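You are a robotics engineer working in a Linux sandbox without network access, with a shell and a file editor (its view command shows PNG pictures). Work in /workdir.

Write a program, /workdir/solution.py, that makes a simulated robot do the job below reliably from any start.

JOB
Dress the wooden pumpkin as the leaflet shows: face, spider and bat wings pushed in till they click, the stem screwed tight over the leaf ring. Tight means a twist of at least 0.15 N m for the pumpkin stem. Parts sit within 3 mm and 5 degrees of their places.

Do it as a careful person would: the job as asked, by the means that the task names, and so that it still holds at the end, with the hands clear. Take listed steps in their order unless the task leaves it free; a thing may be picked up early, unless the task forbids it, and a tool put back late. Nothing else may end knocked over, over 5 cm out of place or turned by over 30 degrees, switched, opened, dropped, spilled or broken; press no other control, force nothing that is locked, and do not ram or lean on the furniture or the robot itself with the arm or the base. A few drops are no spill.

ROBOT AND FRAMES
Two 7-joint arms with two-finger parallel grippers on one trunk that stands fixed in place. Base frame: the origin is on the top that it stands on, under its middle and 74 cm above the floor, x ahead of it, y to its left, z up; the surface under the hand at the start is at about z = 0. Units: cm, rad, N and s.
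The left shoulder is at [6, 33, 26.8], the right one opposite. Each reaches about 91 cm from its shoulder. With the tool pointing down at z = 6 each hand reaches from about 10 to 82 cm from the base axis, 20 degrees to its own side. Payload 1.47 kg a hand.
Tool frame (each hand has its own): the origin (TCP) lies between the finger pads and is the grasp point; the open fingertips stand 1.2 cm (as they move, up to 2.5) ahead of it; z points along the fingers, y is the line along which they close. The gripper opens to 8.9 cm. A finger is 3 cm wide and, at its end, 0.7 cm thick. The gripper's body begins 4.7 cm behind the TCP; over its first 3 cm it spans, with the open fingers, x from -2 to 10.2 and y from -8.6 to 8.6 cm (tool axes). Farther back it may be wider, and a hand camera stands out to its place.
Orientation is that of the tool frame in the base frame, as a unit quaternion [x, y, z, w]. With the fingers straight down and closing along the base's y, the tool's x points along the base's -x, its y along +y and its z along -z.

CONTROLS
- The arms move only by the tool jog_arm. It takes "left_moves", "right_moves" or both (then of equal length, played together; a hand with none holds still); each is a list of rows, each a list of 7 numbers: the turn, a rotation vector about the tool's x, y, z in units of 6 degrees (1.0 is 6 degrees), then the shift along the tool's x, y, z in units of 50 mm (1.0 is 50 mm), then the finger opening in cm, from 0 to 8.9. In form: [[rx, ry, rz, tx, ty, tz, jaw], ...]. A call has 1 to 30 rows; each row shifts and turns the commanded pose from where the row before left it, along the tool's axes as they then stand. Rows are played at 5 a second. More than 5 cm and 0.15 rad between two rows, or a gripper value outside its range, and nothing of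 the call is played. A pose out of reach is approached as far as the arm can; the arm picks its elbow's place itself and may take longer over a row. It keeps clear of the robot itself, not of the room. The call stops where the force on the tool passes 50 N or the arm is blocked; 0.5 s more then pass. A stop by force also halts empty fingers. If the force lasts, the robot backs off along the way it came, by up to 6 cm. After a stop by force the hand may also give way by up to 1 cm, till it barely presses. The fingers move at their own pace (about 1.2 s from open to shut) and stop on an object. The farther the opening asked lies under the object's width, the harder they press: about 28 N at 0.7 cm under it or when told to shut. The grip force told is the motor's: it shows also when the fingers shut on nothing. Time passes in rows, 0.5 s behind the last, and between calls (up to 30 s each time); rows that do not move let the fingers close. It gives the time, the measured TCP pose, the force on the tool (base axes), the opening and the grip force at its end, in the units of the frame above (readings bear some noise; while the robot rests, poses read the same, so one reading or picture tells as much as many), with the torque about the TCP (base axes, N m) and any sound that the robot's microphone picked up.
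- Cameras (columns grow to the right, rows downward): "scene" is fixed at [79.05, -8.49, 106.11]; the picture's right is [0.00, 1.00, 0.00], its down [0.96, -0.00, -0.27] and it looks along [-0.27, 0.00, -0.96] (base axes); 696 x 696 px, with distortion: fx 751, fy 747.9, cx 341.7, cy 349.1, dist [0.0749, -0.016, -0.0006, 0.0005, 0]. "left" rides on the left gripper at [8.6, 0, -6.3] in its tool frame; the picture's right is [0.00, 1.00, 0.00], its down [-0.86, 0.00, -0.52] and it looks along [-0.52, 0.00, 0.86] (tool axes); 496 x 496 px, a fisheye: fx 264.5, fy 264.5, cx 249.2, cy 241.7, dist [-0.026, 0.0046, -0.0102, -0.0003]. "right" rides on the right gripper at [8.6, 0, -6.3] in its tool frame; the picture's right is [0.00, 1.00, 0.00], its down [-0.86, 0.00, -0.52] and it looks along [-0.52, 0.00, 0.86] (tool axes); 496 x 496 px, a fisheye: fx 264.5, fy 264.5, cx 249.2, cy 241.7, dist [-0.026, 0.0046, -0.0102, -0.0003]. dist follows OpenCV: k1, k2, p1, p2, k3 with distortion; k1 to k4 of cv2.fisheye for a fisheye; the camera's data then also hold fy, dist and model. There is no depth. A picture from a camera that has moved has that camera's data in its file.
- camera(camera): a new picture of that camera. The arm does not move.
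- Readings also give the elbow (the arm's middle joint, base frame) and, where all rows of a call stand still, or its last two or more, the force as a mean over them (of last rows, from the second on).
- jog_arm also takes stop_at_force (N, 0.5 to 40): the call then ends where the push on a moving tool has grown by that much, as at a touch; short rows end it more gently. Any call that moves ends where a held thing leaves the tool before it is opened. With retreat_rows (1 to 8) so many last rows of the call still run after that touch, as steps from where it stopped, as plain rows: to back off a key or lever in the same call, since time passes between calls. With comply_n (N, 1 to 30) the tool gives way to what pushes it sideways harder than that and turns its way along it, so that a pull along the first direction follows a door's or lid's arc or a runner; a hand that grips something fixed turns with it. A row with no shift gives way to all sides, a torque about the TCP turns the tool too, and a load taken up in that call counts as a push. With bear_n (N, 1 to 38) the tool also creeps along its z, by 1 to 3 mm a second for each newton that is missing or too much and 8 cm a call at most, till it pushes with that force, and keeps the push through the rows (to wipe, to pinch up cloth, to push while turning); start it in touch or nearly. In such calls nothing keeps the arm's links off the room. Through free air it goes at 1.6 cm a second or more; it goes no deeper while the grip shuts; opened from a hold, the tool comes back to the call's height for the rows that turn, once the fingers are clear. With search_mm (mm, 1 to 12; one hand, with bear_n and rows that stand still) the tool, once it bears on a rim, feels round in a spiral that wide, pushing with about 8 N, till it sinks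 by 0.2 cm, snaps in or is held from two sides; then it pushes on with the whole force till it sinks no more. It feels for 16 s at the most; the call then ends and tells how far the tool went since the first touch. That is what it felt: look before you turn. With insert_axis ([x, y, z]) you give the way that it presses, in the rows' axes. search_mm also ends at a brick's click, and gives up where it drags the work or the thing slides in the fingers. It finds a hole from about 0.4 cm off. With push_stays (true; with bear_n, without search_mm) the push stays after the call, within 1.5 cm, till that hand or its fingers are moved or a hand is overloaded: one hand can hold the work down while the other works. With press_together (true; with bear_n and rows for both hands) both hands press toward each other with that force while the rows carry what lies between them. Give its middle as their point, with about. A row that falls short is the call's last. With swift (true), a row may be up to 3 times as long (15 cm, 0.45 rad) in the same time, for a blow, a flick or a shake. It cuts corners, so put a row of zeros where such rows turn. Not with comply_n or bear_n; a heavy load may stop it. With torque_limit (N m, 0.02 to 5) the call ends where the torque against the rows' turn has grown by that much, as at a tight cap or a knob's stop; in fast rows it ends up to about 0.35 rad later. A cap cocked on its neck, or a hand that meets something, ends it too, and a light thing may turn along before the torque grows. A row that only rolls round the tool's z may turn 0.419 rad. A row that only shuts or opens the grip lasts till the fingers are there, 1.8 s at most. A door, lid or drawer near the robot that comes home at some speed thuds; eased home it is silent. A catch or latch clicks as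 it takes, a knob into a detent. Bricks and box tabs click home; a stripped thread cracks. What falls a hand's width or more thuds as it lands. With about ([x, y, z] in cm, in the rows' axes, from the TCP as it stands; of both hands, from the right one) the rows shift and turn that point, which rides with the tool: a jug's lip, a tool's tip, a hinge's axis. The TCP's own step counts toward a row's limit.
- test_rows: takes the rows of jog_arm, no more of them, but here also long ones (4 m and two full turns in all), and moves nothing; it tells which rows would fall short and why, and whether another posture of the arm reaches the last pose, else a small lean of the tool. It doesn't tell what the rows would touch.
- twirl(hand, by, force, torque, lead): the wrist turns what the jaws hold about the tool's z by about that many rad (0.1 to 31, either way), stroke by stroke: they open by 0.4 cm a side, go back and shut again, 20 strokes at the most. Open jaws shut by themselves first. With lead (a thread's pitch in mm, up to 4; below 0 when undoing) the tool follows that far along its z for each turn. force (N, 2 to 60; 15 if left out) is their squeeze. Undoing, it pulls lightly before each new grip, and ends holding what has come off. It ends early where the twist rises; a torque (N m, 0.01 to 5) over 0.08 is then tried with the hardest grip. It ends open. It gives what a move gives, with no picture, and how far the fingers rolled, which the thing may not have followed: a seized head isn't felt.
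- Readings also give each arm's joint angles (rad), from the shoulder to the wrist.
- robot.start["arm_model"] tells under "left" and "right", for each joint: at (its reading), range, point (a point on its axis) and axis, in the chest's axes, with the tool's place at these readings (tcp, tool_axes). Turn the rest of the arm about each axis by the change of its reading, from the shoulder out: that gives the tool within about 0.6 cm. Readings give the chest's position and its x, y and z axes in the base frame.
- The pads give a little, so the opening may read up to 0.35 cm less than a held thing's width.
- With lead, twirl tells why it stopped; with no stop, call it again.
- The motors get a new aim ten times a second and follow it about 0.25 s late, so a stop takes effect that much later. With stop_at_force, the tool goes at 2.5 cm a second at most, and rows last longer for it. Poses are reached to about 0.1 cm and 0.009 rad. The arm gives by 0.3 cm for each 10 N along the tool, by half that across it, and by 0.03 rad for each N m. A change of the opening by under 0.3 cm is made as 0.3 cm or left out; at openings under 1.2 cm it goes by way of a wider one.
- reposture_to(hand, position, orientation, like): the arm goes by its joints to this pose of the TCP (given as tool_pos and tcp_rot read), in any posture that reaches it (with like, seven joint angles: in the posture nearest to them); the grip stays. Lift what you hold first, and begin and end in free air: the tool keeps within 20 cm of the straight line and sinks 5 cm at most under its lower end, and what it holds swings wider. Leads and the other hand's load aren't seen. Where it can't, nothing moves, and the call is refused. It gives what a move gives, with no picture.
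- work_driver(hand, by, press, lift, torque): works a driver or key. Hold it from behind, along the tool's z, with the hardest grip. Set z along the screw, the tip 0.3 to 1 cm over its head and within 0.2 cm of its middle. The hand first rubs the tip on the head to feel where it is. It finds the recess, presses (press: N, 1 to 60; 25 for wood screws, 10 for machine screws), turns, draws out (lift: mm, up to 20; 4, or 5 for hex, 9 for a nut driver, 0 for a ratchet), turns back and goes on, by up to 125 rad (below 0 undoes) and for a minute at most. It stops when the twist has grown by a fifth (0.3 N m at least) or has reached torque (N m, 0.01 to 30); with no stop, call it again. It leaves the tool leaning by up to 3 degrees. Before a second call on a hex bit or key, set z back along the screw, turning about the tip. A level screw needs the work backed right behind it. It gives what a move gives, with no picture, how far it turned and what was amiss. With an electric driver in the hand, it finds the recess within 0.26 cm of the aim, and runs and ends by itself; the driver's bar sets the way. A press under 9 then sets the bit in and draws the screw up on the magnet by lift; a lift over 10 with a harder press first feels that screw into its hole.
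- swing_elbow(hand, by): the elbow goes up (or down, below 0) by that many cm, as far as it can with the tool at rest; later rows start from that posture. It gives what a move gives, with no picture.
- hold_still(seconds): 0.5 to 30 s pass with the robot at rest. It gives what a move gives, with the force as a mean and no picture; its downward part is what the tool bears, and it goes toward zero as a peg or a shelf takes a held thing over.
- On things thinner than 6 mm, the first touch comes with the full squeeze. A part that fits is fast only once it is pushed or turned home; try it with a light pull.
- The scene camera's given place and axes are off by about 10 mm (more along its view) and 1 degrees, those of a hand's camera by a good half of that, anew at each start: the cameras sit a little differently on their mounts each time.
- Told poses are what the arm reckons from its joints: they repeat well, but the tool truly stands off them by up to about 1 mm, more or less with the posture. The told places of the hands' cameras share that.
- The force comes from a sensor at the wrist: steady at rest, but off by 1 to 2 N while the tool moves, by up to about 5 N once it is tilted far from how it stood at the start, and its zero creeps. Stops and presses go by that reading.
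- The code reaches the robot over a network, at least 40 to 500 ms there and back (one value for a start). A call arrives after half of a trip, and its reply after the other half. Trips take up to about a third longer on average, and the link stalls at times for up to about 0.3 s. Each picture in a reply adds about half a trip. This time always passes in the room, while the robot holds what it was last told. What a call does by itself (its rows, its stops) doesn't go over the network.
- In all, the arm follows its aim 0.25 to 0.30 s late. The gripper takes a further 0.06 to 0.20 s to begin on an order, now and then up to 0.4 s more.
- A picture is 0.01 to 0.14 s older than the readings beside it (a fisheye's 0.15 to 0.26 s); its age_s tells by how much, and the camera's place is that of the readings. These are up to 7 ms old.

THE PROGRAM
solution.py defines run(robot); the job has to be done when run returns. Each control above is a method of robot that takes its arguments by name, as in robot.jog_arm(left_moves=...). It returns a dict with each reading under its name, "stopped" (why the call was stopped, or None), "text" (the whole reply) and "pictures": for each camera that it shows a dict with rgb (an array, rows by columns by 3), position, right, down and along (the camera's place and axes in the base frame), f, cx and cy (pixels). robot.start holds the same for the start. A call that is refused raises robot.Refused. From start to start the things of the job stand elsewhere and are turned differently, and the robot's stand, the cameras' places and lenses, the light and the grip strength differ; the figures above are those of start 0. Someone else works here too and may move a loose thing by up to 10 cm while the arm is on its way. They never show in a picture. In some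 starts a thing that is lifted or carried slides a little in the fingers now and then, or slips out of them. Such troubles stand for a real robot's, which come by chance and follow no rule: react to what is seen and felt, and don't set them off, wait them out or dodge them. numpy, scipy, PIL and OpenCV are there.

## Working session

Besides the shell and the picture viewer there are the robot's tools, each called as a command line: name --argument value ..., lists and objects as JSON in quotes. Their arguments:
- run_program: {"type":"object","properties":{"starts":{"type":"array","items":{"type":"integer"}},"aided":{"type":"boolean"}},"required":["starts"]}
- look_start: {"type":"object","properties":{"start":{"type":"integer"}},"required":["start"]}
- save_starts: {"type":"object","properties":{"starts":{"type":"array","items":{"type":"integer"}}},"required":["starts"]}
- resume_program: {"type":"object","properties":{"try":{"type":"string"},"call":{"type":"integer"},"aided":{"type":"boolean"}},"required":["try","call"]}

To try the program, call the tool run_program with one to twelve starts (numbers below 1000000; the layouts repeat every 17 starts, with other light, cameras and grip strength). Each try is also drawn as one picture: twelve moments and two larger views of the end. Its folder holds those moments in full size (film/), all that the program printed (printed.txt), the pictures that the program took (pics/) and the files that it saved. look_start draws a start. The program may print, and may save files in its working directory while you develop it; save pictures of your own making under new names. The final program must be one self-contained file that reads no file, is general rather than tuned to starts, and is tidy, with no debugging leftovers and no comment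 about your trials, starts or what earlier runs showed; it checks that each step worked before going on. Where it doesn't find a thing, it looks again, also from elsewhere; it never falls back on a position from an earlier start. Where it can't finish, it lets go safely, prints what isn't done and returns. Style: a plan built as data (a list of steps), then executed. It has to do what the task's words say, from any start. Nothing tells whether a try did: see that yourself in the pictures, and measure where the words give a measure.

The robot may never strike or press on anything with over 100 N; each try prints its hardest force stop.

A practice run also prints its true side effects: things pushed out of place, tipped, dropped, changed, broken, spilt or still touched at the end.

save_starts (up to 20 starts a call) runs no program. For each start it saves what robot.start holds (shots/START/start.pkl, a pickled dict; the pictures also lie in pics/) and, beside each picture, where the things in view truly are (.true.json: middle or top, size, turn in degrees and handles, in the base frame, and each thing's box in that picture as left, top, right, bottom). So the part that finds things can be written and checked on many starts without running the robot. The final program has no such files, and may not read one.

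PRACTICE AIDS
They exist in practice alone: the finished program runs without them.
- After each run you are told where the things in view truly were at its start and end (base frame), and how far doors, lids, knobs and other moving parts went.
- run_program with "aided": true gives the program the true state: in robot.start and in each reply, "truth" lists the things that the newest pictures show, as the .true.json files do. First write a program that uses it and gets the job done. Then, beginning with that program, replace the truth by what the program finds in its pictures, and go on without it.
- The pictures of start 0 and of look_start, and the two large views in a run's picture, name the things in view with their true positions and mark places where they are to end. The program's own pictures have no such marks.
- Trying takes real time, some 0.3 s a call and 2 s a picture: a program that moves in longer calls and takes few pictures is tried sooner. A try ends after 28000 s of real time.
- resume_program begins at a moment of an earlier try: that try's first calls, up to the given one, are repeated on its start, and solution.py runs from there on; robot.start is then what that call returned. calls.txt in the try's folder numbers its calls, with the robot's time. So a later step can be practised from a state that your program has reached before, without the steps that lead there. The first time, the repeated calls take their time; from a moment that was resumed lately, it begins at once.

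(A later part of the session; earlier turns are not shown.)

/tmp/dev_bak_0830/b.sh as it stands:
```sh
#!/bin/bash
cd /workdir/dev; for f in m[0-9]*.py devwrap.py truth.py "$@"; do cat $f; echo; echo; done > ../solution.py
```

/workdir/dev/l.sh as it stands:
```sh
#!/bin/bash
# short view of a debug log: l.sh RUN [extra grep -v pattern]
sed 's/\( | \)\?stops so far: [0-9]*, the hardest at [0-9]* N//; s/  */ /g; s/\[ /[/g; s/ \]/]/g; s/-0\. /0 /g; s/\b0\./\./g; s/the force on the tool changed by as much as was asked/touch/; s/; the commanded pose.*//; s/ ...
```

```bash
cd /workdir; cp dev/final_bak5.py solution.py; W=170 dev/l.sh 030_start69 'follow\|ways\|identify\|load\|pumpkin' | sed -n '/===== 3/,$p'
```

```text
[289] ===== 3 push_in right eye t 426 real 982
[291] REFUSED reposture_to it found no way there; nothing moved
[292] REFUSED reposture_to it found no way there; nothing moved
[293] REFUSED reposture_to it found no way there; nothing moved
[294] REFUSED reposture_to it found no way there; nothing moved
[294] SETBACK the left arm finds no free way attempt push_in fetch pick_up locate look_at go travel
[298] REFUSED reposture_to it found no way there; nothing moved
[299] REFUSED reposture_to it found no way there; nothing moved
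[300] REFUSED reposture_to it found no way there; nothing moved
[301] REFUSED reposture_to it found no way there; nothing moved
[301] SETBACK the left arm finds no free way attempt push_in fetch pick_up locate look_at go travel
[305] REFUSED reposture_to it found no way there; nothing moved
[306] REFUSED reposture_to it found no way there; nothing moved
[307] REFUSED reposture_to it found no way there; nothing moved
[308] REFUSED reposture_to it found no way there; nothing moved
[308] SETBACK the left arm finds no free way attempt push_in fetch pick_up locate look_at go travel
[337] pick left 8.81 8.68 fit False pass False 2.66 4.06 [-.93 -.25 -.26] lean 13 ERR [.12 -.11 .1] tilt 62/64 yaw 76/-134
[344] grasp left 2.66 2.69
[346] meeting 2.05 [47. -14. 15.] [. .92 -.39] [0 -.61 -.79]
[364] grasp right .98 .99
[370] meeting 2.32 [47. . 21.] [. -1. .] [0 1. .]
[381] grasp left 2.66 2.64
[396] grasp right 1.00 .96
[410] <jog_arm> stopped in row 7 (left hand): touch
[410] slide 1.39 [-.4 .9 -.5]
[411] <jog_arm> the left tool went since the first touch: [-.45, -1.1, -.74] | heard: snap | stopped in row 10 (left hand): sank
[411] searched [.05 .01 .03 -.16 -.03 -.25] [-.22 4.81 2.32]
[416] in right eye True ERR [.07 .07 .06] tilt 58/58 yaw 117/-87
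[421] ===== 4 empty_hands t 657 real 1371
[421] ===== 5 park left t 657 real 1371
[422] ===== 6 park right t 660 real 1373
```

```bash
cd /workdir; ls; ls dev | head -150; wc -l solution.py dev/m*.py; cat dev/b.sh dev/f.sh
```

```text
dev
pics
runs
shots
solution.py
start0
v
a1.py
a10.py
a11.py
a12.py
a13.py
a14.py
a15.py
a16.py
a17.py
a18.py
a19.py
a2.py
a20.py
a21.py
a22.py
a23.py
a24.py
a25.py
a26.py
a27.py
a28.py
a29.py
a3.py
a30.py
a31.py
a32.py
a33.py
a34.py
a4.py
a40.py
a41.py
a42.py
a43.py
a44.py
a45.py
a46.py
a5.py
a50.py
a51.py
a52.py
a53.py
a54.py
a55.py
a56.py
a57.py
a58.py
a59.py
a6.py
a60.py
a61.py
a62.py
a63.py
a64.py
a7.py
a70.py
a71.py
a72.py
a73.py
a74.py
a75.py
a76.py
a77.py
a78.py
a79.py
a8.py
a80.py
a81.py
a82.py
a83.py
a84.py
a85.py
a86.py
a87.py
a9.py
ap1.py
ap10.py
ap11.py
ap12.py
ap13.py
ap14.py
ap15.py
ap2.py
ap3.py
ap4.py
ap5.py
ap6.py
ap7.py
ap8.py
ap9.py
b.sh
bak1
bak2
bak3
bak4
bak5
base0.py
c13.pkl
cal0.py
col.npy
col2.pkl
corner.pkl
dev9.py
devwrap.py
e1.py
e10.py
e11.py
e12.py
e13.py
e14.py
e2.py
e20.py
e21.py
e22.py
e3.py
e30.py
e4.py
e5.py
e6.py
e7.py
e8.py
e9.py
ed.py
f.sh
fake.py
fake2.py
final_bak5.py
furn.pkl
head0.py
id1.pkl
id2.pkl
k0.py
kin0.py
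l.sh
layouts.pkl
m00_head.py
m10_geom.py
m20_shapes.py
m25_toy.py
m30_view.py
m35_find.py
m40_arm.py
m45_grip.py
m50_rig.py
m60_scout.py
m70_carry.py
m80_dress.py
m90_run.py
mont.py
mounts.pkl
o1.txt
  2294 solution.py
    18 dev/m00_head.py
   108 dev/m10_geom.py
   134 dev/m20_shapes.py
   109 dev/m25_toy.py
   312 dev/m30_view.py
   243 dev/m35_find.py
   142 dev/m40_arm.py
   123 dev/m45_grip.py
   304 dev/m50_rig.py
   196 dev/m60_scout.py
   192 dev/m70_carry.py
   387 dev/m80_dress.py
    29 dev/m90_run.py
    13 dev/mont.py
  4604 total
#!/bin/bash
cd /workdir/dev; for f in m[0-9]*.py devwrap.py dev9.py "$@"; do cat $f; echo; echo; done > ../solution.py
#!/bin/bash
# final build: the modules without debug lines
cd /workdir/dev; python - <<'P'
import glob,re
parts=[]
for f in sorted(glob.glob('m[0-9]*.py')):
    lines=[l for l in open(f).read().strip('\n').split('\n') if not l.rstrip().endswith('#D')]
    parts.append('\n'.join(lines))
open('../solution.py','w').write(parts[0]+'\n\n'+'\n\n\n'.join(parts[1:])+'\n')
P
python -m pyflakes ../solution.py 2>/dev/null; wc -l ../solution.py
```

```bash
cd /workdir; ls runs | tail -30; cat dev/t2.py; cat dev/t3.py; cat dev/t4.py
```

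```text
025_start46
025_start47
025_start48
025_start49
025_start50
026_start51
026_start52
026_start53
026_start54
026_start55
026_start56
026_start57
026_start58
026_start59
026_start60
026_start61
026_start62
027_start63
027_start64
027_start65
027_start66
027_start67
027_start68
027_start69
027_start70
027_start71
027_start72
028_start69
029_start69
030_start69
from t1 import *
def pics(run):
    """pictures of a dev run by call number"""
    S=pickle.load(open(f'/workdir/runs/{run}/states.pkl','rb')); M=S[max(S)]['mount']
    out={};last=None;n=min(k for k in S if True) if False else 0
    L=log_of(run)
    n0=int(open(f'/workdir/runs/{run}/dbg.txt').readline().split(']')[0][1:]); n=n0
    for name,k,r,t in L:
        if name not in('start','refused'): n+=1
        if name=='camera':
            c=k['camera']
            if c=='scene': out[n]=r; continue
            v=View(r['pictures'][c],M[c]); v.cam=c; v.truth=r.get('truth') or []; v.last=last; v.n=n; v.opening=last[c+'_grip_width']
            v.covers=[(gripper(last[h+'_grip_width']),v.tool if h==c else toolT(last,h)) for h in HANDS]
            out[n]=v
        elif 'left_tool_pos' in r: last=r
    return out,S
def crop(v,point,radius=4,size=320,gamma=.7):
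    point=np.asarray(point,float); c=v.pixels(point); half=radius/np.linalg.norm(point-v.eye)*v.focal[0]
    k=size/2/half; A=np.array([[k,0,size/2-k*c[0]],[0,k,size/2-k*c[1]]])
    im=cv2.warpAffine((255*(v.rgb/255.)**gamma).astype(np.uint8),A,(size,size),flags=cv2.INTER_CUBIC)
    cv2.putText(im,f'{v.n} {v.cam}',(3,14),0,.5,(0,255,255),1); return im
def tcp_of(v,hand): return np.array(v.last[hand+'_tool_pos'])
def calls(run,a,b,keys=('grip_width','grasp_force')):
    n=int(open(f'/workdir/runs/{run}/dbg.txt').readline().split(']')[0][1:])
    for name,k,r,t in log_of(run):
        if name not in('start','refused'): n+=1
        if a<=n<=b and 'left_tool_pos' in r:
            print(n,name[:9],k.get('hand') or [x[0] for x in k if x.endswith('moves')],'t%.0f'%r['clock'],*[[r[h+'_'+x] for h in HANDS] for x in keys],(r['stopped'] or '')[:60])
def true_pumpkin(v):
    p=[t for t in v.truth if t['name']=='wooden pumpkin']
    return upright(*p[0]['centre'][:2],np.radians(p[0]['yaw']),p[0]['centre'][2]-7.1)@shift((0,-.1,0)) if p else None
def fitted_at(S,n): return S[max(k for k in S if k<n)]['fitted']
def stem_trace(run,a=0):
    n=int(open(f'/workdir/runs/{run}/dbg.txt').readline().split(']')[0][1:]); last=None; out=[]
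    for name,k,r,t in log_of(run):
        if name not in('start','refused'): n+=1
        tr={t['name']:t for t in r.get('truth') or []}
        if n>=a and name=='camera' and 'wooden pumpkin' in tr and 'pumpkin stem' in tr:
            p,s=tr['wooden pumpkin'],tr['pumpkin stem']; cur=((s['yaw']-p['yaw'])%360,p['yaw'],s['centre'][2])
            if cur!=last and 14<cur[2]<16 and np.hypot(*np.subtract(p['centre'],s['centre'])[:2])<.5: out.append('%d: rel %d (p %d, z %.1f)'%(n,*cur))
            last=cur
    print(run,' | '.join(out))
def one(run,a,b,h):
    """one hand's calls"""
    n=int(open(f'/workdir/runs/{run}/dbg.txt').readline().split(']')[0][1:])
    for name,k,r,t in log_of(run):
        if name not in('start','refused'): n+=1
        if a<=n<=b and 'left_tool_pos' in r and (k.get('hand')==h or h+'_moves' in k):
            m=np.array(k.get(h+'_moves',[[0]*7])); T=toolT(r,h)
            print(n,name[:3],(m[:,:6].sum(0)*(6,6,6,5,5,5)).round(1).tolist() if m.any() else '',{x:k[x] for x in k if x in('bear_n','stop_at_force','search_mm')} or '',r[h+'_tool_pos'],'yaw %d'%np.degrees(yaw_of(T)),'F',r[h+'_contact_force'],'M',r[h+'_moment'],r[h+'_grip_width'],r[h+'_grasp_force'],(r['stopped'] or '')[:30])
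"""a Dresser on the kinematic stand-in, from a saved state"""
import resource
src=open('/workdir/dev/fake2.py').read(); exec(src[:src.index("\nif __name__")])
def dbg(*a): _print(*[('%.2f'%x if isinstance(x,float) else x) for x in a])
def mem(): return resource.getrusage(resource.RUSAGE_SELF).ru_maxrss//1024
def dresser(run,call):
    global ROBOT
    S=pickle.load(open(f'/workdir/runs/{run}/states.pkl','rb')); s=S[max(k for k in S if k<=call)]
    ROBOT=Logged(Fake(int(run.split('start')[1])%17)); d=Dresser(ROBOT)
    d.fitted=s['fitted']; d.mount=s['mount']; d.things=[]
    for kind,T,c in [x for x in s['things'] if x[0]!='unseen']:
        t=Thing(kind,pumpkin_shape(d.fitted) if kind=='pumpkin' else SHAPES[kind],T); t.carrier=c; d.things.append(t)
    for h in HANDS: ROBOT.r.q[h]=d.parked(h)
    d.call('hold_still'); return d
exec(open('/workdir/dev/t3.py').read())
def fk(n,call):
    """a Dresser on the stand-in from the state of a dry run"""
    global ROBOT,N
    N=n
    S=pickle.load(open(f'/tmp/fk/{n}/states.pkl','rb')); s=S[max(k for k in S if k<=call)]
    ROBOT=Logged(Fake(n%17)); d=Dresser(ROBOT)
    d.fitted=s['fitted']; d.mount=s['mount']; d.things=[]
    for kind,T,c in [x for x in s['things'] if x[0]!='unseen']:
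        t=Thing(kind,pumpkin_shape(d.fitted) if kind=='pumpkin' else SHAPES[kind],T); t.carrier=c; d.things.append(t)
    for h in HANDS: ROBOT.r.q[h]=d.parked(h)
    d.call('hold_still'); return d
def why(d,hand,q,balls=None,partner=None):
    balls=BARE if balls is None else balls
    centres,radii=d.arms[hand].balls(q,balls); out=[]
    for t in d.things:
        if t.carrier is None:
            r=room_round([(t.shape,t.pose)],centres[:,1:]+0*Z,radii[1:])[0]
            if r.min()<2: out.append('%s %.1f@%d'%(t.kind,r.min(),r.argmin()+1))
    r=room_round([(d.stand,np.eye(4))],centres[:,6:],radii[6:])[0]; out.append('stand %.1f'%r.min())
    theirs,sizes=d.arms[other(hand)].balls(d.joints(other(hand)) if partner is None else partner,d.bulk(other(hand)))
    a=cdist(centres[0],theirs[0])-sizes-radii[:,None]; out.append('other %.1f@%s'%(a.min(),tuple(map(int,np.unravel_index(a.argmin(),a.shape)))))
    return '%.1f: '%d.room(hand,q,balls,partner)[0]+', '.join(out)
```

```bash
cd /workdir/dev; cat m00_head.py m40_arm.py m50_rig.py
```

```text
"""Dress the wooden peg pumpkin as its leaflet shows."""

import collections
import contextlib
import copy
import functools
import itertools
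import time

import cv2
import numpy as np
from scipy import ndimage, signal
from scipy.optimize import linear_sum_assignment
from scipy.sparse.csgraph import dijkstra
from scipy.spatial import ConvexHull
from scipy.spatial.distance import cdist
from scipy.spatial.transform import Rotation

# ---------------------------------------------------------------- arms and hands

WIDE = 8.8
PAD = 1.5


def fingertip(opening):
    """How far the fingertips stand ahead of the TCP."""
    return np.sqrt(5.5 ** 2 - (opening / 2 - 0.9) ** 2) - 3.08


@functools.lru_cache(maxsize=None)
def gripper_in_steps(millimetres):
    h, tip = millimetres / 20, fingertip(millimetres / 10)
    out = min(h + 5.1, 8.7)
    finger = [np.vstack([box((0.16 - x, x - 0.16), y, (end,)), box((-x, x), y, (end - 0.16, tip - 3.9))])
              for x, y, end in ((PAD, (h + 0.2, h + 0.7), tip), (PAD - 0.05, (h, h + 0.25), tip - 0.12))]
    finger.append(box((-0.78, 0.78), (h + 0.2, h + 1.35), (tip - 4.3, tip - 1.15)))
    knuckle = np.vstack([box((-1.55, 1.55), (h, h + 1.9), (tip - 3.6,)), box((-1.4, 1.4), (0.5, 4.0), (-7.0,)),
                         box((-0.8, 0.8), (out,), (-3.5 - 0.4 * h, -7.2)), box((-0.8, 0.8), (5.0,), (-8.6,))])
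    body = [np.vstack([box((-2.2, 2.2), (-4.5, 4.5), (-4.6,)), box((-2.2, 2.2), (-5.1, 5.1), (-5.5, -11.0)),
                       lathe([(4.0, -12.0), (4.0, -18.0)], 8)]),
            box((-5.6, -2.5), (-1.7, 1.7), (-11.6, -7.9)),
            apply(MOUNT, box((-1.7, 1.7), (-1.7, 1.7), (-2.9, -1.0))),
            np.vstack([box((3.5,), (-0.6, 0.6), (-12.6, -11.2)), box((9.0,), (-0.6, 0.6), (-9.6, -8.4))])]
    half = [(DARK, piece) for piece in finger] + [(UNKNOWN, knuckle)]
    mirrored = [(material, piece * (1, -1, 1)) for material, piece in half]
    return Shape(half + mirrored + [(UNKNOWN, piece) for piece in body], 0.2)


def gripper(opening):
    return gripper_in_steps(int(round(10 * max(opening, 0.0))))


def hand_balls(opening):
    """Balls (x, y, z, radius) that cover a hand, in its tool frame."""
    h, tip = opening / 2, fingertip(opening)
    half = [(x, h + y, tip - 0.1, 0.1) for x in (-1.35, 1.35) for y in (0.15, 0.6)]
    half += [(x, h + 0.35, tip - 0.38, 0.38) for x in (-1.13, -0.57, 0, 0.57, 1.13)]
    half += [(x, h + 0.35, tip - back, 0.4) for x in (-1.13, 1.13) for back in (1.0, 1.6, 2.3, 3.0)]
    half += [(x, h + 0.8, tip - back, 0.62) for x in (-0.3, 0.3) for back in (1.6, 2.4, 3.2)]
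    half += [(x, y, -5.6, 1.2) for x in (-1.15, 1.15) for y in (0.8, 2.3, 3.7)]
    half += [(0, h + 1.6, tip - 5.2, 1.9), (0, min(h + 3.3, 6.8), -5.2 - 0.25 * h, 2.2),
             (0, 3.0, -7.8, 2.8), (0, 0.8, -7.8, 2.8), (0, 1.7, -11.5, 4.0)]
    middle = [(0, 0, -15.5, 5.0), (-4.0, 0, -9.8, 2.8), (9.4, 0, -7.6, 2.6), (6.3, 0, -10.3, 1.8)]
    return np.vstack([half, np.array(half) * (1, -1, 1, 1), middle])


def hand_room(solids, tools, openings):
    """How far an empty hand stays from the table and the solids, for each tool pose with its opening."""
    room, openings = np.zeros(len(tools)), np.broadcast_to(openings, len(tools))
    for opening in np.unique(openings):
        rows = openings == opening
        room[rows] = least_room(solids, tools[rows], hand_balls(opening), 2.0)
    return room


class Arm:
    """Kinematics and bulk of one arm. All methods work on batches of postures."""

    # Balls round the links of the upright arm: link, x, y and z from the shoulder, radius.
    BULK = [(0, 0, 0, 0, 6), (1, 0, 7.3, 0, 6), (1, 0, 7.3, 5.5, 6.3), (1, 0, 2.5, 6, 6.3), (1, 0, 7.3, 11, 6.6),
            (1, 0, 2, 10.5, 6.8), (1, 0, 0, 17, 5.5), (2, 2, 0, 23.5, 6), (2, 5.3, 1.5, 29.3, 6.7),
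            (3, 5.3, -6.5, 29.3, 6.5), (3, -1, -6, 36.5, 6.3), (3, -2.5, 0, 37, 6), (3, -2.5, 0, 42, 5.5),
            (3, -2.5, 0, 48, 5.5), (4, -2.5, 0, 53, 6.5), (4, -2.5, -1, 58, 7.5), (4, -2.5, -1, 63.5, 8),
            (5, -9.3, 0, 63.5, 6.3), (5, -10.1, 0, 68.5, 5)]
    SEEDS = [(0, 0.2, swivel, 1.8, roll, bend, 0) for swivel in (0, -0.8, 0.8)
             for roll, bend in ((0, 1.0), (-1.5, 1.2), (1.5, 1.2), (0, -0.8))]

    def __init__(self, model, chest):
        self.at = np.array(model["at"])
        self.low, self.high = np.array(model["range"]).T
        self.low[3] = 0.45
        self.points = apply(chest, model["point"])
        self.axes = unit(np.array(model["axis"]) @ chest[:3, :3].T)
        self.tool = chest @ pose(frame(model["tool_axes"][2], model["tool_axes"][0]), model["tcp"])
        self.skew = np.cross(np.eye(3), self.axes[:, None, :])
        self.shoulder = self.points[0]
        straight = self.links(np.zeros(7))[0]
        self.owners = [link for link, *_ in self.BULK]
        self.centres = np.array([apply(inv(straight[k]), self.shoulder + place) for k, *place, _ in self.BULK])
        self.radii = np.array([radius for *_, radius in self.BULK], float)

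    def links(self, q):
        """How each link is displaced from the model's posture."""
        d = (np.atleast_2d(q) - self.at)[:, :, None, None]
        R = np.eye(3) + np.sin(d) * self.skew + (1 - np.cos(d)) * (self.skew @ self.skew)
        A = np.zeros(R.shape[:2] + (4, 4))
        A[..., :3, :3] = R
        A[..., :3, 3] = self.points - np.einsum("njab,jb->nja", R, self.points)
        A[..., 3, 3] = 1
        for j in range(1, 7):
            A[:, j] = A[:, j - 1] @ A[:, j]
        return A

    def forward(self, q):
        return self.links(q)[:, 6] @ self.tool

    def balls(self, q, hand):
        """Centres and radii of the links' balls followed by the given ones of the hand."""
        A = self.links(q)[:, self.owners + [6] * len(hand)]
        centres = np.vstack([self.centres, apply(self.tool, hand[:, :3])])
        return np.einsum("njab,jb->nja", A[..., :3, :3], centres) + A[..., :3, 3], np.r_[self.radii, hand[:, 3]]

    def strain(self, q):
        """How awkward postures are, and the slope of that."""
        squeeze = np.maximum(0, 0.6 - (self.high - q)) - np.maximum(0, 0.6 - (q - self.low))
        ease = np.array([0.05, 0.2, 0.5, 0, 0.05, 0, 0])
        flipped = np.minimum(q - 0.3, 0) * np.eye(7)[5]
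        return (4 * squeeze ** 2 + ease * q ** 2 + flipped ** 2).sum(-1), 8 * squeeze + 2 * ease * q + 2 * flipped

    def solve(self, goals, q, rounds, relax=0.0, wrapping=False):
        """Postures near q that reach the goals, and whether they do."""
        for _ in range(rounds):
            A = self.links(q)
            T = A[:, 6] @ self.tool
            axes = np.einsum("njab,jb->nja", A[..., :3, :3], self.axes)
            points = np.einsum("njab,jb->nja", A[..., :3, :3], self.points) + A[..., :3, 3]
            Jt = np.concatenate([np.cross(axes, T[:, None, :3, 3] - points) / 30, axes], 2)
            J = Jt.transpose(0, 2, 1)
            miss = np.c_[(goals[..., :3, 3] - T[:, :3, 3]) / 30,
                         turn_vector(goals[..., :3, :3] @ T[:, :3, :3].transpose(0, 2, 1))]
            drift = -relax * self.strain(q)[1][..., None]
            step = (drift + Jt @ np.linalg.solve(J @ Jt + 1e-3 * np.eye(6), miss[..., None] - J @ drift))[..., 0]
            q = q + step * np.minimum(1, 0.6 / np.maximum(np.abs(step).max(1, keepdims=True), 1e-9))
            if wrapping:
                q = np.c_[np.clip(q, self.low + 0.1, self.high - 0.1)[:, :6], wrap(q[:, 6])]
            else:
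                q = np.clip(q, self.low + 0.1, self.high - 0.1)
        return q, np.linalg.norm(miss, axis=1) < 3e-3

    def reach(self, goals, near):
        """Many postures for each of the goals: the goal's number and the posture."""
        seeds = np.tile(np.vstack([self.SEEDS, near]), (len(goals), 1, 1))
        wrists = goals[:, :3, 3] - 24 * goals[:, :3, 2] - self.shoulder
        seeds[:, :-1, 0] = np.arctan2(wrists[:, 1:2], wrists[:, :1]) * np.sign(self.axes[0, 2]) - seeds[:, :-1, 2]
        which = np.repeat(np.arange(len(goals)), seeds.shape[1])
        q = self.solve(goals[which], seeds.reshape(-1, 7), 8, wrapping=True)[0]
        swung = np.abs(seeds[..., 2].ravel()) > 0.3
        which, q = np.r_[which, which[swung]], np.r_[self.solve(goals[which], q, 10, relax=0.15)[0], q[swung]]
        q, good = self.solve(goals[which], q, 5)
        return which[good], q[good]
# ---------------------------------------------------------------- the robot in its room

PICTURE_AGE = 0.35
EMPTY = 0.3
PARKED = (0.45, -0.39, -0.45, 2.15, -0.17, 1.36)
BARE = np.zeros((0, 4))


class Setback(Exception):
    """A step did not work out; it may be tried again."""


class Thing:
    """Something on the table. While a hand carries it, its pose is relative to that hand's tool."""

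    def __init__(self, kind, shape, place):
        self.kind, self.shape, self.pose = kind, shape, place
        self.carrier = None


class Rig:
    """Moves the robot, keeping it clear of the things that it knows of."""

    def __init__(self, robot):
        self.robot = robot
        self.reading = robot.start
        chest = pose(np.array(robot.start["chest axes"]).T, robot.start["chest position"])
        self.arms = {hand: Arm(robot.start["arm_model"][hand], chest) for hand in HANDS}
        self.jaw = dict.fromkeys(HANDS, WIDE)
        self.mount = dict.fromkeys(HANDS, MOUNT)
        self.sightings = {hand: [] for hand in HANDS}
        self.things = []
        self.settled = True
        self.clicked = False
        self.setbacks = 0
        self.random = np.random.default_rng(0)
        posts = [(0, 0, 6.0, 120)] + [(*arm.shoulder[:2], 7.0, 18) for arm in self.arms.values()]
        self.stand = Shape([(UNKNOWN, lathe([(r, 0), (r, top)], 8) + (x, y, 0)) for x, y, r, top in posts], 2)

    # -- readings

    def call(self, name, **arguments):
        self.reading = getattr(self.robot, name)(**arguments)
        self.settled = False
        self.clicked |= any("heard" in line and "snap" in line for line in self.reading["text"].splitlines())
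        for hand in HANDS:
            if self.load(hand) and self.opening(hand) < EMPTY:
                self.lose(self.load(hand), "has slipped out")
        return self.reading

    def told_tool(self, hand):
        R = Rotation.from_quat(self.reading[f"{hand}_tcp_rot"]).as_matrix()
        return pose(R, self.reading[f"{hand}_tool_pos"])

    def tool(self, hand):
        """The tool's pose, with the readings' offset from the hand camera's place taken out."""
        T = self.told_tool(hand)
        if not self.sightings[hand]:
            return T
        told, seen = np.array(self.sightings[hand][-20:]).transpose(1, 0, 2, 3)
        if np.allclose(T[:3, :3], told[-1, :3, :3], atol=0.003) and gap(T, told[-1])[0] < 0.025:
            return seen[-1]
        lean = turn_vector(seen[:, :3, :3] @ told[:, :3, :3].transpose(0, 2, 1)).mean(0)
        return pose(turn(lean) @ T[:3, :3], T[:3, 3] + (seen - told)[:, :3, 3].mean(0))

    def joints(self, hand):
        return np.array(self.reading[f"{hand}_joint angles"])

    def opening(self, hand):
        return self.reading[f"{hand}_grip_width"]

    def force(self, hand):
        return np.array(self.reading.get(f"{hand}_mean force", self.reading[f"{hand}_contact_force"]))

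    def felt(self, hand, zero):
        """How the force on a tool has changed, in its own axes."""
        return (self.force(hand) - zero) @ self.tool(hand)[:3, :3]

    def picture(self, hand):
        if not self.settled:
            time.sleep(PICTURE_AGE)
            self.settled = True
        view = View(self.robot.camera(camera=hand)["pictures"][hand], self.mount[hand])
        self.sightings[hand].append((self.told_tool(hand), view.tool))
        view.covers = [solid for each in HANDS for solid in self.hand_solids(each)]
        return view

    # -- what is where

    def lose(self, thing, why):
        """Forget where a thing is, so that it will be sought anew."""
        self.things.remove(thing)
        if thing.kind == "pumpkin":
            reach = np.hypot(*thing.shape.corners[:, :2].T).max() + 10
            self.things.append(Thing("unseen", Shape([(UNKNOWN, prism(disc(reach), 0, 14.5))], 2), thing.pose))
        raise Setback(f"the {thing.kind} {why}")

    def place_of(self, thing):
        return self.tool(thing.carrier) @ thing.pose if thing.carrier else thing.pose

    def load(self, hand):
        return next((thing for thing in self.things if thing.carrier == hand), None)

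    def solids(self, *but):
        return [(thing.shape, thing.pose) for thing in self.things if thing.carrier is None and thing not in but]

    def hand_solids(self, hand):
        load, tool = self.load(hand), self.tool(hand)
        return [(gripper(self.opening(hand)), tool)] + ([(load.shape, tool @ load.pose)] if load else [])

    def bulk(self, hand):
        balls, load = hand_balls(self.opening(hand)), self.load(hand)
        if load is None:
            return balls
        cells = np.unique(np.round(load.shape.skin / 1.2), axis=0) * 1.2
        return np.vstack([balls, np.c_[apply(load.pose, cells), np.full(len(cells), 0.6)]])

    def clearance(self, hand, tools, solids=None):
        """How far a hand and its load would stay from the things, or from other solids, at each of the tool poses."""
        return least_room(solids or self.solids(), tools, self.bulk(hand))

    def room(self, hand, q, balls, partner=None):
        """How far an arm in the postures q stays from the things, from itself and from the other arm."""
        centres, radii = self.arms[hand].balls(q, balls)
        room = np.min([room_round(solids, centres[:, k:], radii[k:]).min(1)
                       for solids, k in ((self.solids(), 1), ([(self.stand, np.eye(4))], 6))], 0)
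        partner = self.joints(other(hand)) if partner is None else partner
        theirs, sizes = self.arms[other(hand)].balls(partner, self.bulk(other(hand)))
        apart = cdist(centres.reshape(-1, 3), theirs[0]) - sizes
        room = np.minimum(room, (apart.min(1).reshape(len(centres), -1) - radii).min(1))
        inner, outer = slice(0, 14), slice(len(Arm.BULK) - 2, None)
        own = np.linalg.norm(centres[:, inner, None] - centres[:, None, outer], axis=3)
        return np.minimum(room, (own - radii[inner, None] - radii[outer] + 2.0).min((1, 2)))

    # -- planning

    def whims(self, options):
        """Chance costs, so that a step is not tried in the same way again after a setback."""
        return self.random.uniform(0, min(0.7 * self.setbacks, 3), len(options))

    def postures(self, hand, paths, penalties=0.0, partner=None):
        """For each list of tool poses: the cost and the best posture from which the arm can follow it."""
        arm, now = self.arms[hand], self.joints(hand)
        paths, penalties = np.array(paths), np.broadcast_to(penalties, len(paths))
        costs, best = np.full(len(paths), np.inf), np.zeros((len(paths), 7))
        tried = np.argsort(penalties, kind="stable")[:np.clip(np.isfinite(penalties).sum(), 1, 200)]
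        which, starts = arm.reach(paths[tried, 0], now)
        if not len(which):
            return costs, best
        which, q, worst = tried[which], starts, np.zeros(len(which))
        for k in range(paths.shape[1]):
            q, good = arm.solve(paths[which, k], q, 6 if k else 1)
            room = in_batches(lambda some: self.room(hand, some, BARE, partner), q)
            worst = np.maximum(worst, np.where(good & (room > 0.5), arm.strain(q)[0] + 0.2 * (3 - room), np.inf))
        worst += 0.08 * np.abs(starts - now).max(1) + penalties[which]
        for i in np.argsort(-worst):
            costs[which[i]], best[which[i]] = worst[i], starts[i]
        return costs, best

    def route(self, hand, goal, shunned):
        """Postures that lead to the goal through free air; none if no such way was found."""
        arm, start, balls = self.arms[hand], self.joints(hand), self.bulk(hand)
        ends = np.array([start, goal])
        tools, tight = arm.forward(ends), self.room(hand, ends, balls) - 0.25
        tight = np.minimum(tight, 1.1 * tight)
        nodes = [ends]
        for up, back, aside in ((0, 5, 0), (6, 0, 0), (4, 10, 0), (14, 0, 0), (8, 5, 10), (22, 0, 5), (14, 5, 22)):
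            raised = shift((0, aside * side_of(hand), up)) @ tools @ shift(-back * Z)
            nodes.append(arm.solve(raised, ends, 8)[0])
        for end in ends:
            nodes += [[np.r_[PARKED, end[6]]], [np.r_[end[0], -0.2, end[2], 1.7, 0, 1.5, end[6]]]]
        mix = self.random.uniform(size=(40, 1))
        nodes.append(mix * start + (1 - mix) * goal + self.random.normal((0, -0.3, 0, -0.2, 0, 0.2, 0), 0.3, (40, 7)))
        nodes = np.vstack(nodes)
        nodes[2:] = np.clip(nodes[2:], arm.low + 0.12, arm.high - 0.12)
        nodes = np.vstack([ends, nodes[2:][self.room(hand, nodes[2:], balls) > 2.0]])

        def passable(i, j):
            count = int(np.abs(nodes[j] - nodes[i]) @ (60, 60, 45, 55, 25, 27, 11) / 2.0) + 3
            share = np.linspace(0, 1, count)[:, None]
            q = nodes[i] * (1 - share) + nodes[j] * share
            tcp = arm.forward(q)[:, :3, 3]
            if tcp[:, 2].min() < tcp[[0, -1], 2].min() - 3 or tcp[:, 0].max() > max(62, *tcp[[0, -1], 0] + 1):
                return False
            if np.linalg.norm(tcp - tcp[0] * (1 - share) - tcp[-1] * share, axis=1).max() > 15:
                return False
            away = np.linalg.norm(tcp[:, None] - tools[:, :3, 3], axis=2)
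            return (self.room(hand, q, balls) > np.minimum(1.5, (tight + 0.15 * away).min(1))).all()

        drops = 0.03 * bool(self.load(hand)) * arm.forward(nodes)[:, 2, 3]
        costs = np.abs(nodes[:, None] - nodes).max(2) + 1.2 + drops[:, None] + drops
        costs[0, 1] = costs[1, 0] = 0 if shunned else costs[0, 1]
        costs *= self.random.uniform(1, 1 + shunned, costs.shape)
        checked = set()
        for _ in range(400):
            before = dijkstra(costs, indices=0, return_predecessors=True)[1]
            if before[1] < 0:
                break
            path = [1]
            while path[0]:
                path.insert(0, before[path[0]])
            for leg in zip(path, path[1:]):
                if leg not in checked and not passable(*leg):
                    costs[leg] = costs[leg[::-1]] = 0
                    break
                checked.add(leg)
            else:
                return nodes[path[1:]]
        return []

    # -- moving

    def legs(self, hand, route):
        """The postures to go through. A part is carried in short legs, which keeps the pace gentle."""
        for a, b in zip([self.joints(hand), *route], route):
            tcp = self.arms[hand].forward(np.linspace(a, b, 9))[:, :3, 3]
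            length = np.linalg.norm(np.diff(tcp, axis=0), axis=1).sum() + 3 * abs(b[6] - a[6])
            yield from np.linspace(a, b, 2 + int(length / 7))[1:] if self.load(hand) else [b]

    def travel(self, hand, goal):
        """Take an arm to a posture."""
        for attempt in range(4):
            route = self.route(hand, goal, attempt)
            with contextlib.suppress(self.robot.Refused):
                for q in self.legs(hand, route):
                    T = self.arms[hand].forward(q)[0]
                    turned = Rotation.from_matrix(T[:3, :3]).as_quat().tolist()
                    if self.call("reposture_to", hand=hand, position=T[:3, 3].tolist(), orientation=turned,
                                 like=q.tolist())["stopped"]:
                        raise Setback(f"the {hand} arm was stopped on its way")
                if len(route):
                    return
        raise Setback(f"the {hand} arm finds no free way")

    def go(self, hand, paths, penalties=0.0):
        """Go to the beginning of the easiest of several tool paths; tells which one that is."""
        costs, postures = self.postures(hand, paths, penalties + self.whims(paths) / 2)
        for best in np.argsort(costs)[:np.isfinite(costs).sum()]:
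            if self.room(hand, postures[best], self.bulk(hand))[0] > 0.2:
                self.travel(hand, postures[best])
                return best
        raise Setback(f"the {hand} arm cannot get there")

    def jog(self, hand, *steps, pace=2.0, spin_pace=0.12, rest=0, **options):
        """Move a tool through steps, each a pose relative to the one before; tells whether it got through."""
        rows = []
        for step in steps:
            vector = turn_vector(step)
            count = int(np.ceil(max(np.linalg.norm(step[:3, 3]) / pace, np.linalg.norm(vector) / spin_pace, 1e-6)))
            rows += [[*vector / count / np.radians(6), *turn(-vector * i / count) @ step[:3, 3] / count / 5]
                     for i in range(count)]
        rows = [[*map(float, row), float(self.jaw[hand])] for row in rows + [[0] * 6] * rest]
        for done in range(0, len(rows), 30):
            if self.call("jog_arm", **{f"{hand}_moves": rows[done:done + 30]}, **options)["stopped"]:
                return False
        return True

    def can_glide(self, hand, *goals):
        """Whether an arm has room to bring its tool to poses close by."""
        poses = np.array([self.tool(hand), *goals])
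        room = self.room(hand, self.arms[hand].solve(poses, np.tile(self.joints(hand), (len(poses), 1)), 8)[0], BARE)
        return room.min() >= min(room[0] - 0.2, 0.0)

    def glide(self, hand, *goals, **options):
        """Move a tool in straight lines through poses, with nothing expected in its way."""
        if not self.can_glide(hand, *goals):
            raise Setback(f"the {hand} arm has no room to go on")
        if not self.jog(hand, *[inv(a) @ b for a, b in zip([self.tool(hand), *goals], goals)], **options):
            raise Setback(f"the {hand} hand was stopped: {self.reading['stopped']}")
        if np.any(np.array(gap(self.tool(hand), goals[-1])) > (0.5, 0.05)):
            raise Setback(f"the {hand} hand fell short")

    def set_jaw(self, hand, opening):
        if opening != self.jaw[hand]:
            self.jaw[hand] = opening
            self.jog(hand, rest=1)
        return self.opening(hand)

    def ease(self, hand, zero, slight=2.5):
        """Give way until the tool presses only slightly."""
        for _ in range(6):
            if np.linalg.norm(self.felt(hand, zero)) > slight:
                self.jog(hand, shift(0.03 * self.felt(hand, zero)), rest=2)

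    def let_go(self, hand, back=5.0, way=-Z):
        """Stop pressing, open the fingers a little and draw them back."""
        self.ease(hand, 0.0, 7.0)
        load = self.load(hand)
        if load:
            load.pose, load.carrier = self.place_of(load), None
        if not self.jaw[hand]:
            self.set_jaw(hand, min(max(self.opening(hand), 0.5) + LETTING_GO, WIDE))
        goal = self.tool(hand) @ shift(back * way)
        for _ in range(3):
            if self.jog(hand, inv(self.tool(hand)) @ goal, pace=1.0):
                break

    def park(self, hand):
        """Bring a hand out of the way of the other."""
        if np.abs(self.joints(hand) - self.parked(hand)).max() > 0.2:
            self.travel(hand, self.parked(hand))

    def parked(self, hand):
        return np.r_[PARKED, np.clip(self.joints(hand)[6], -2, 2)]
```

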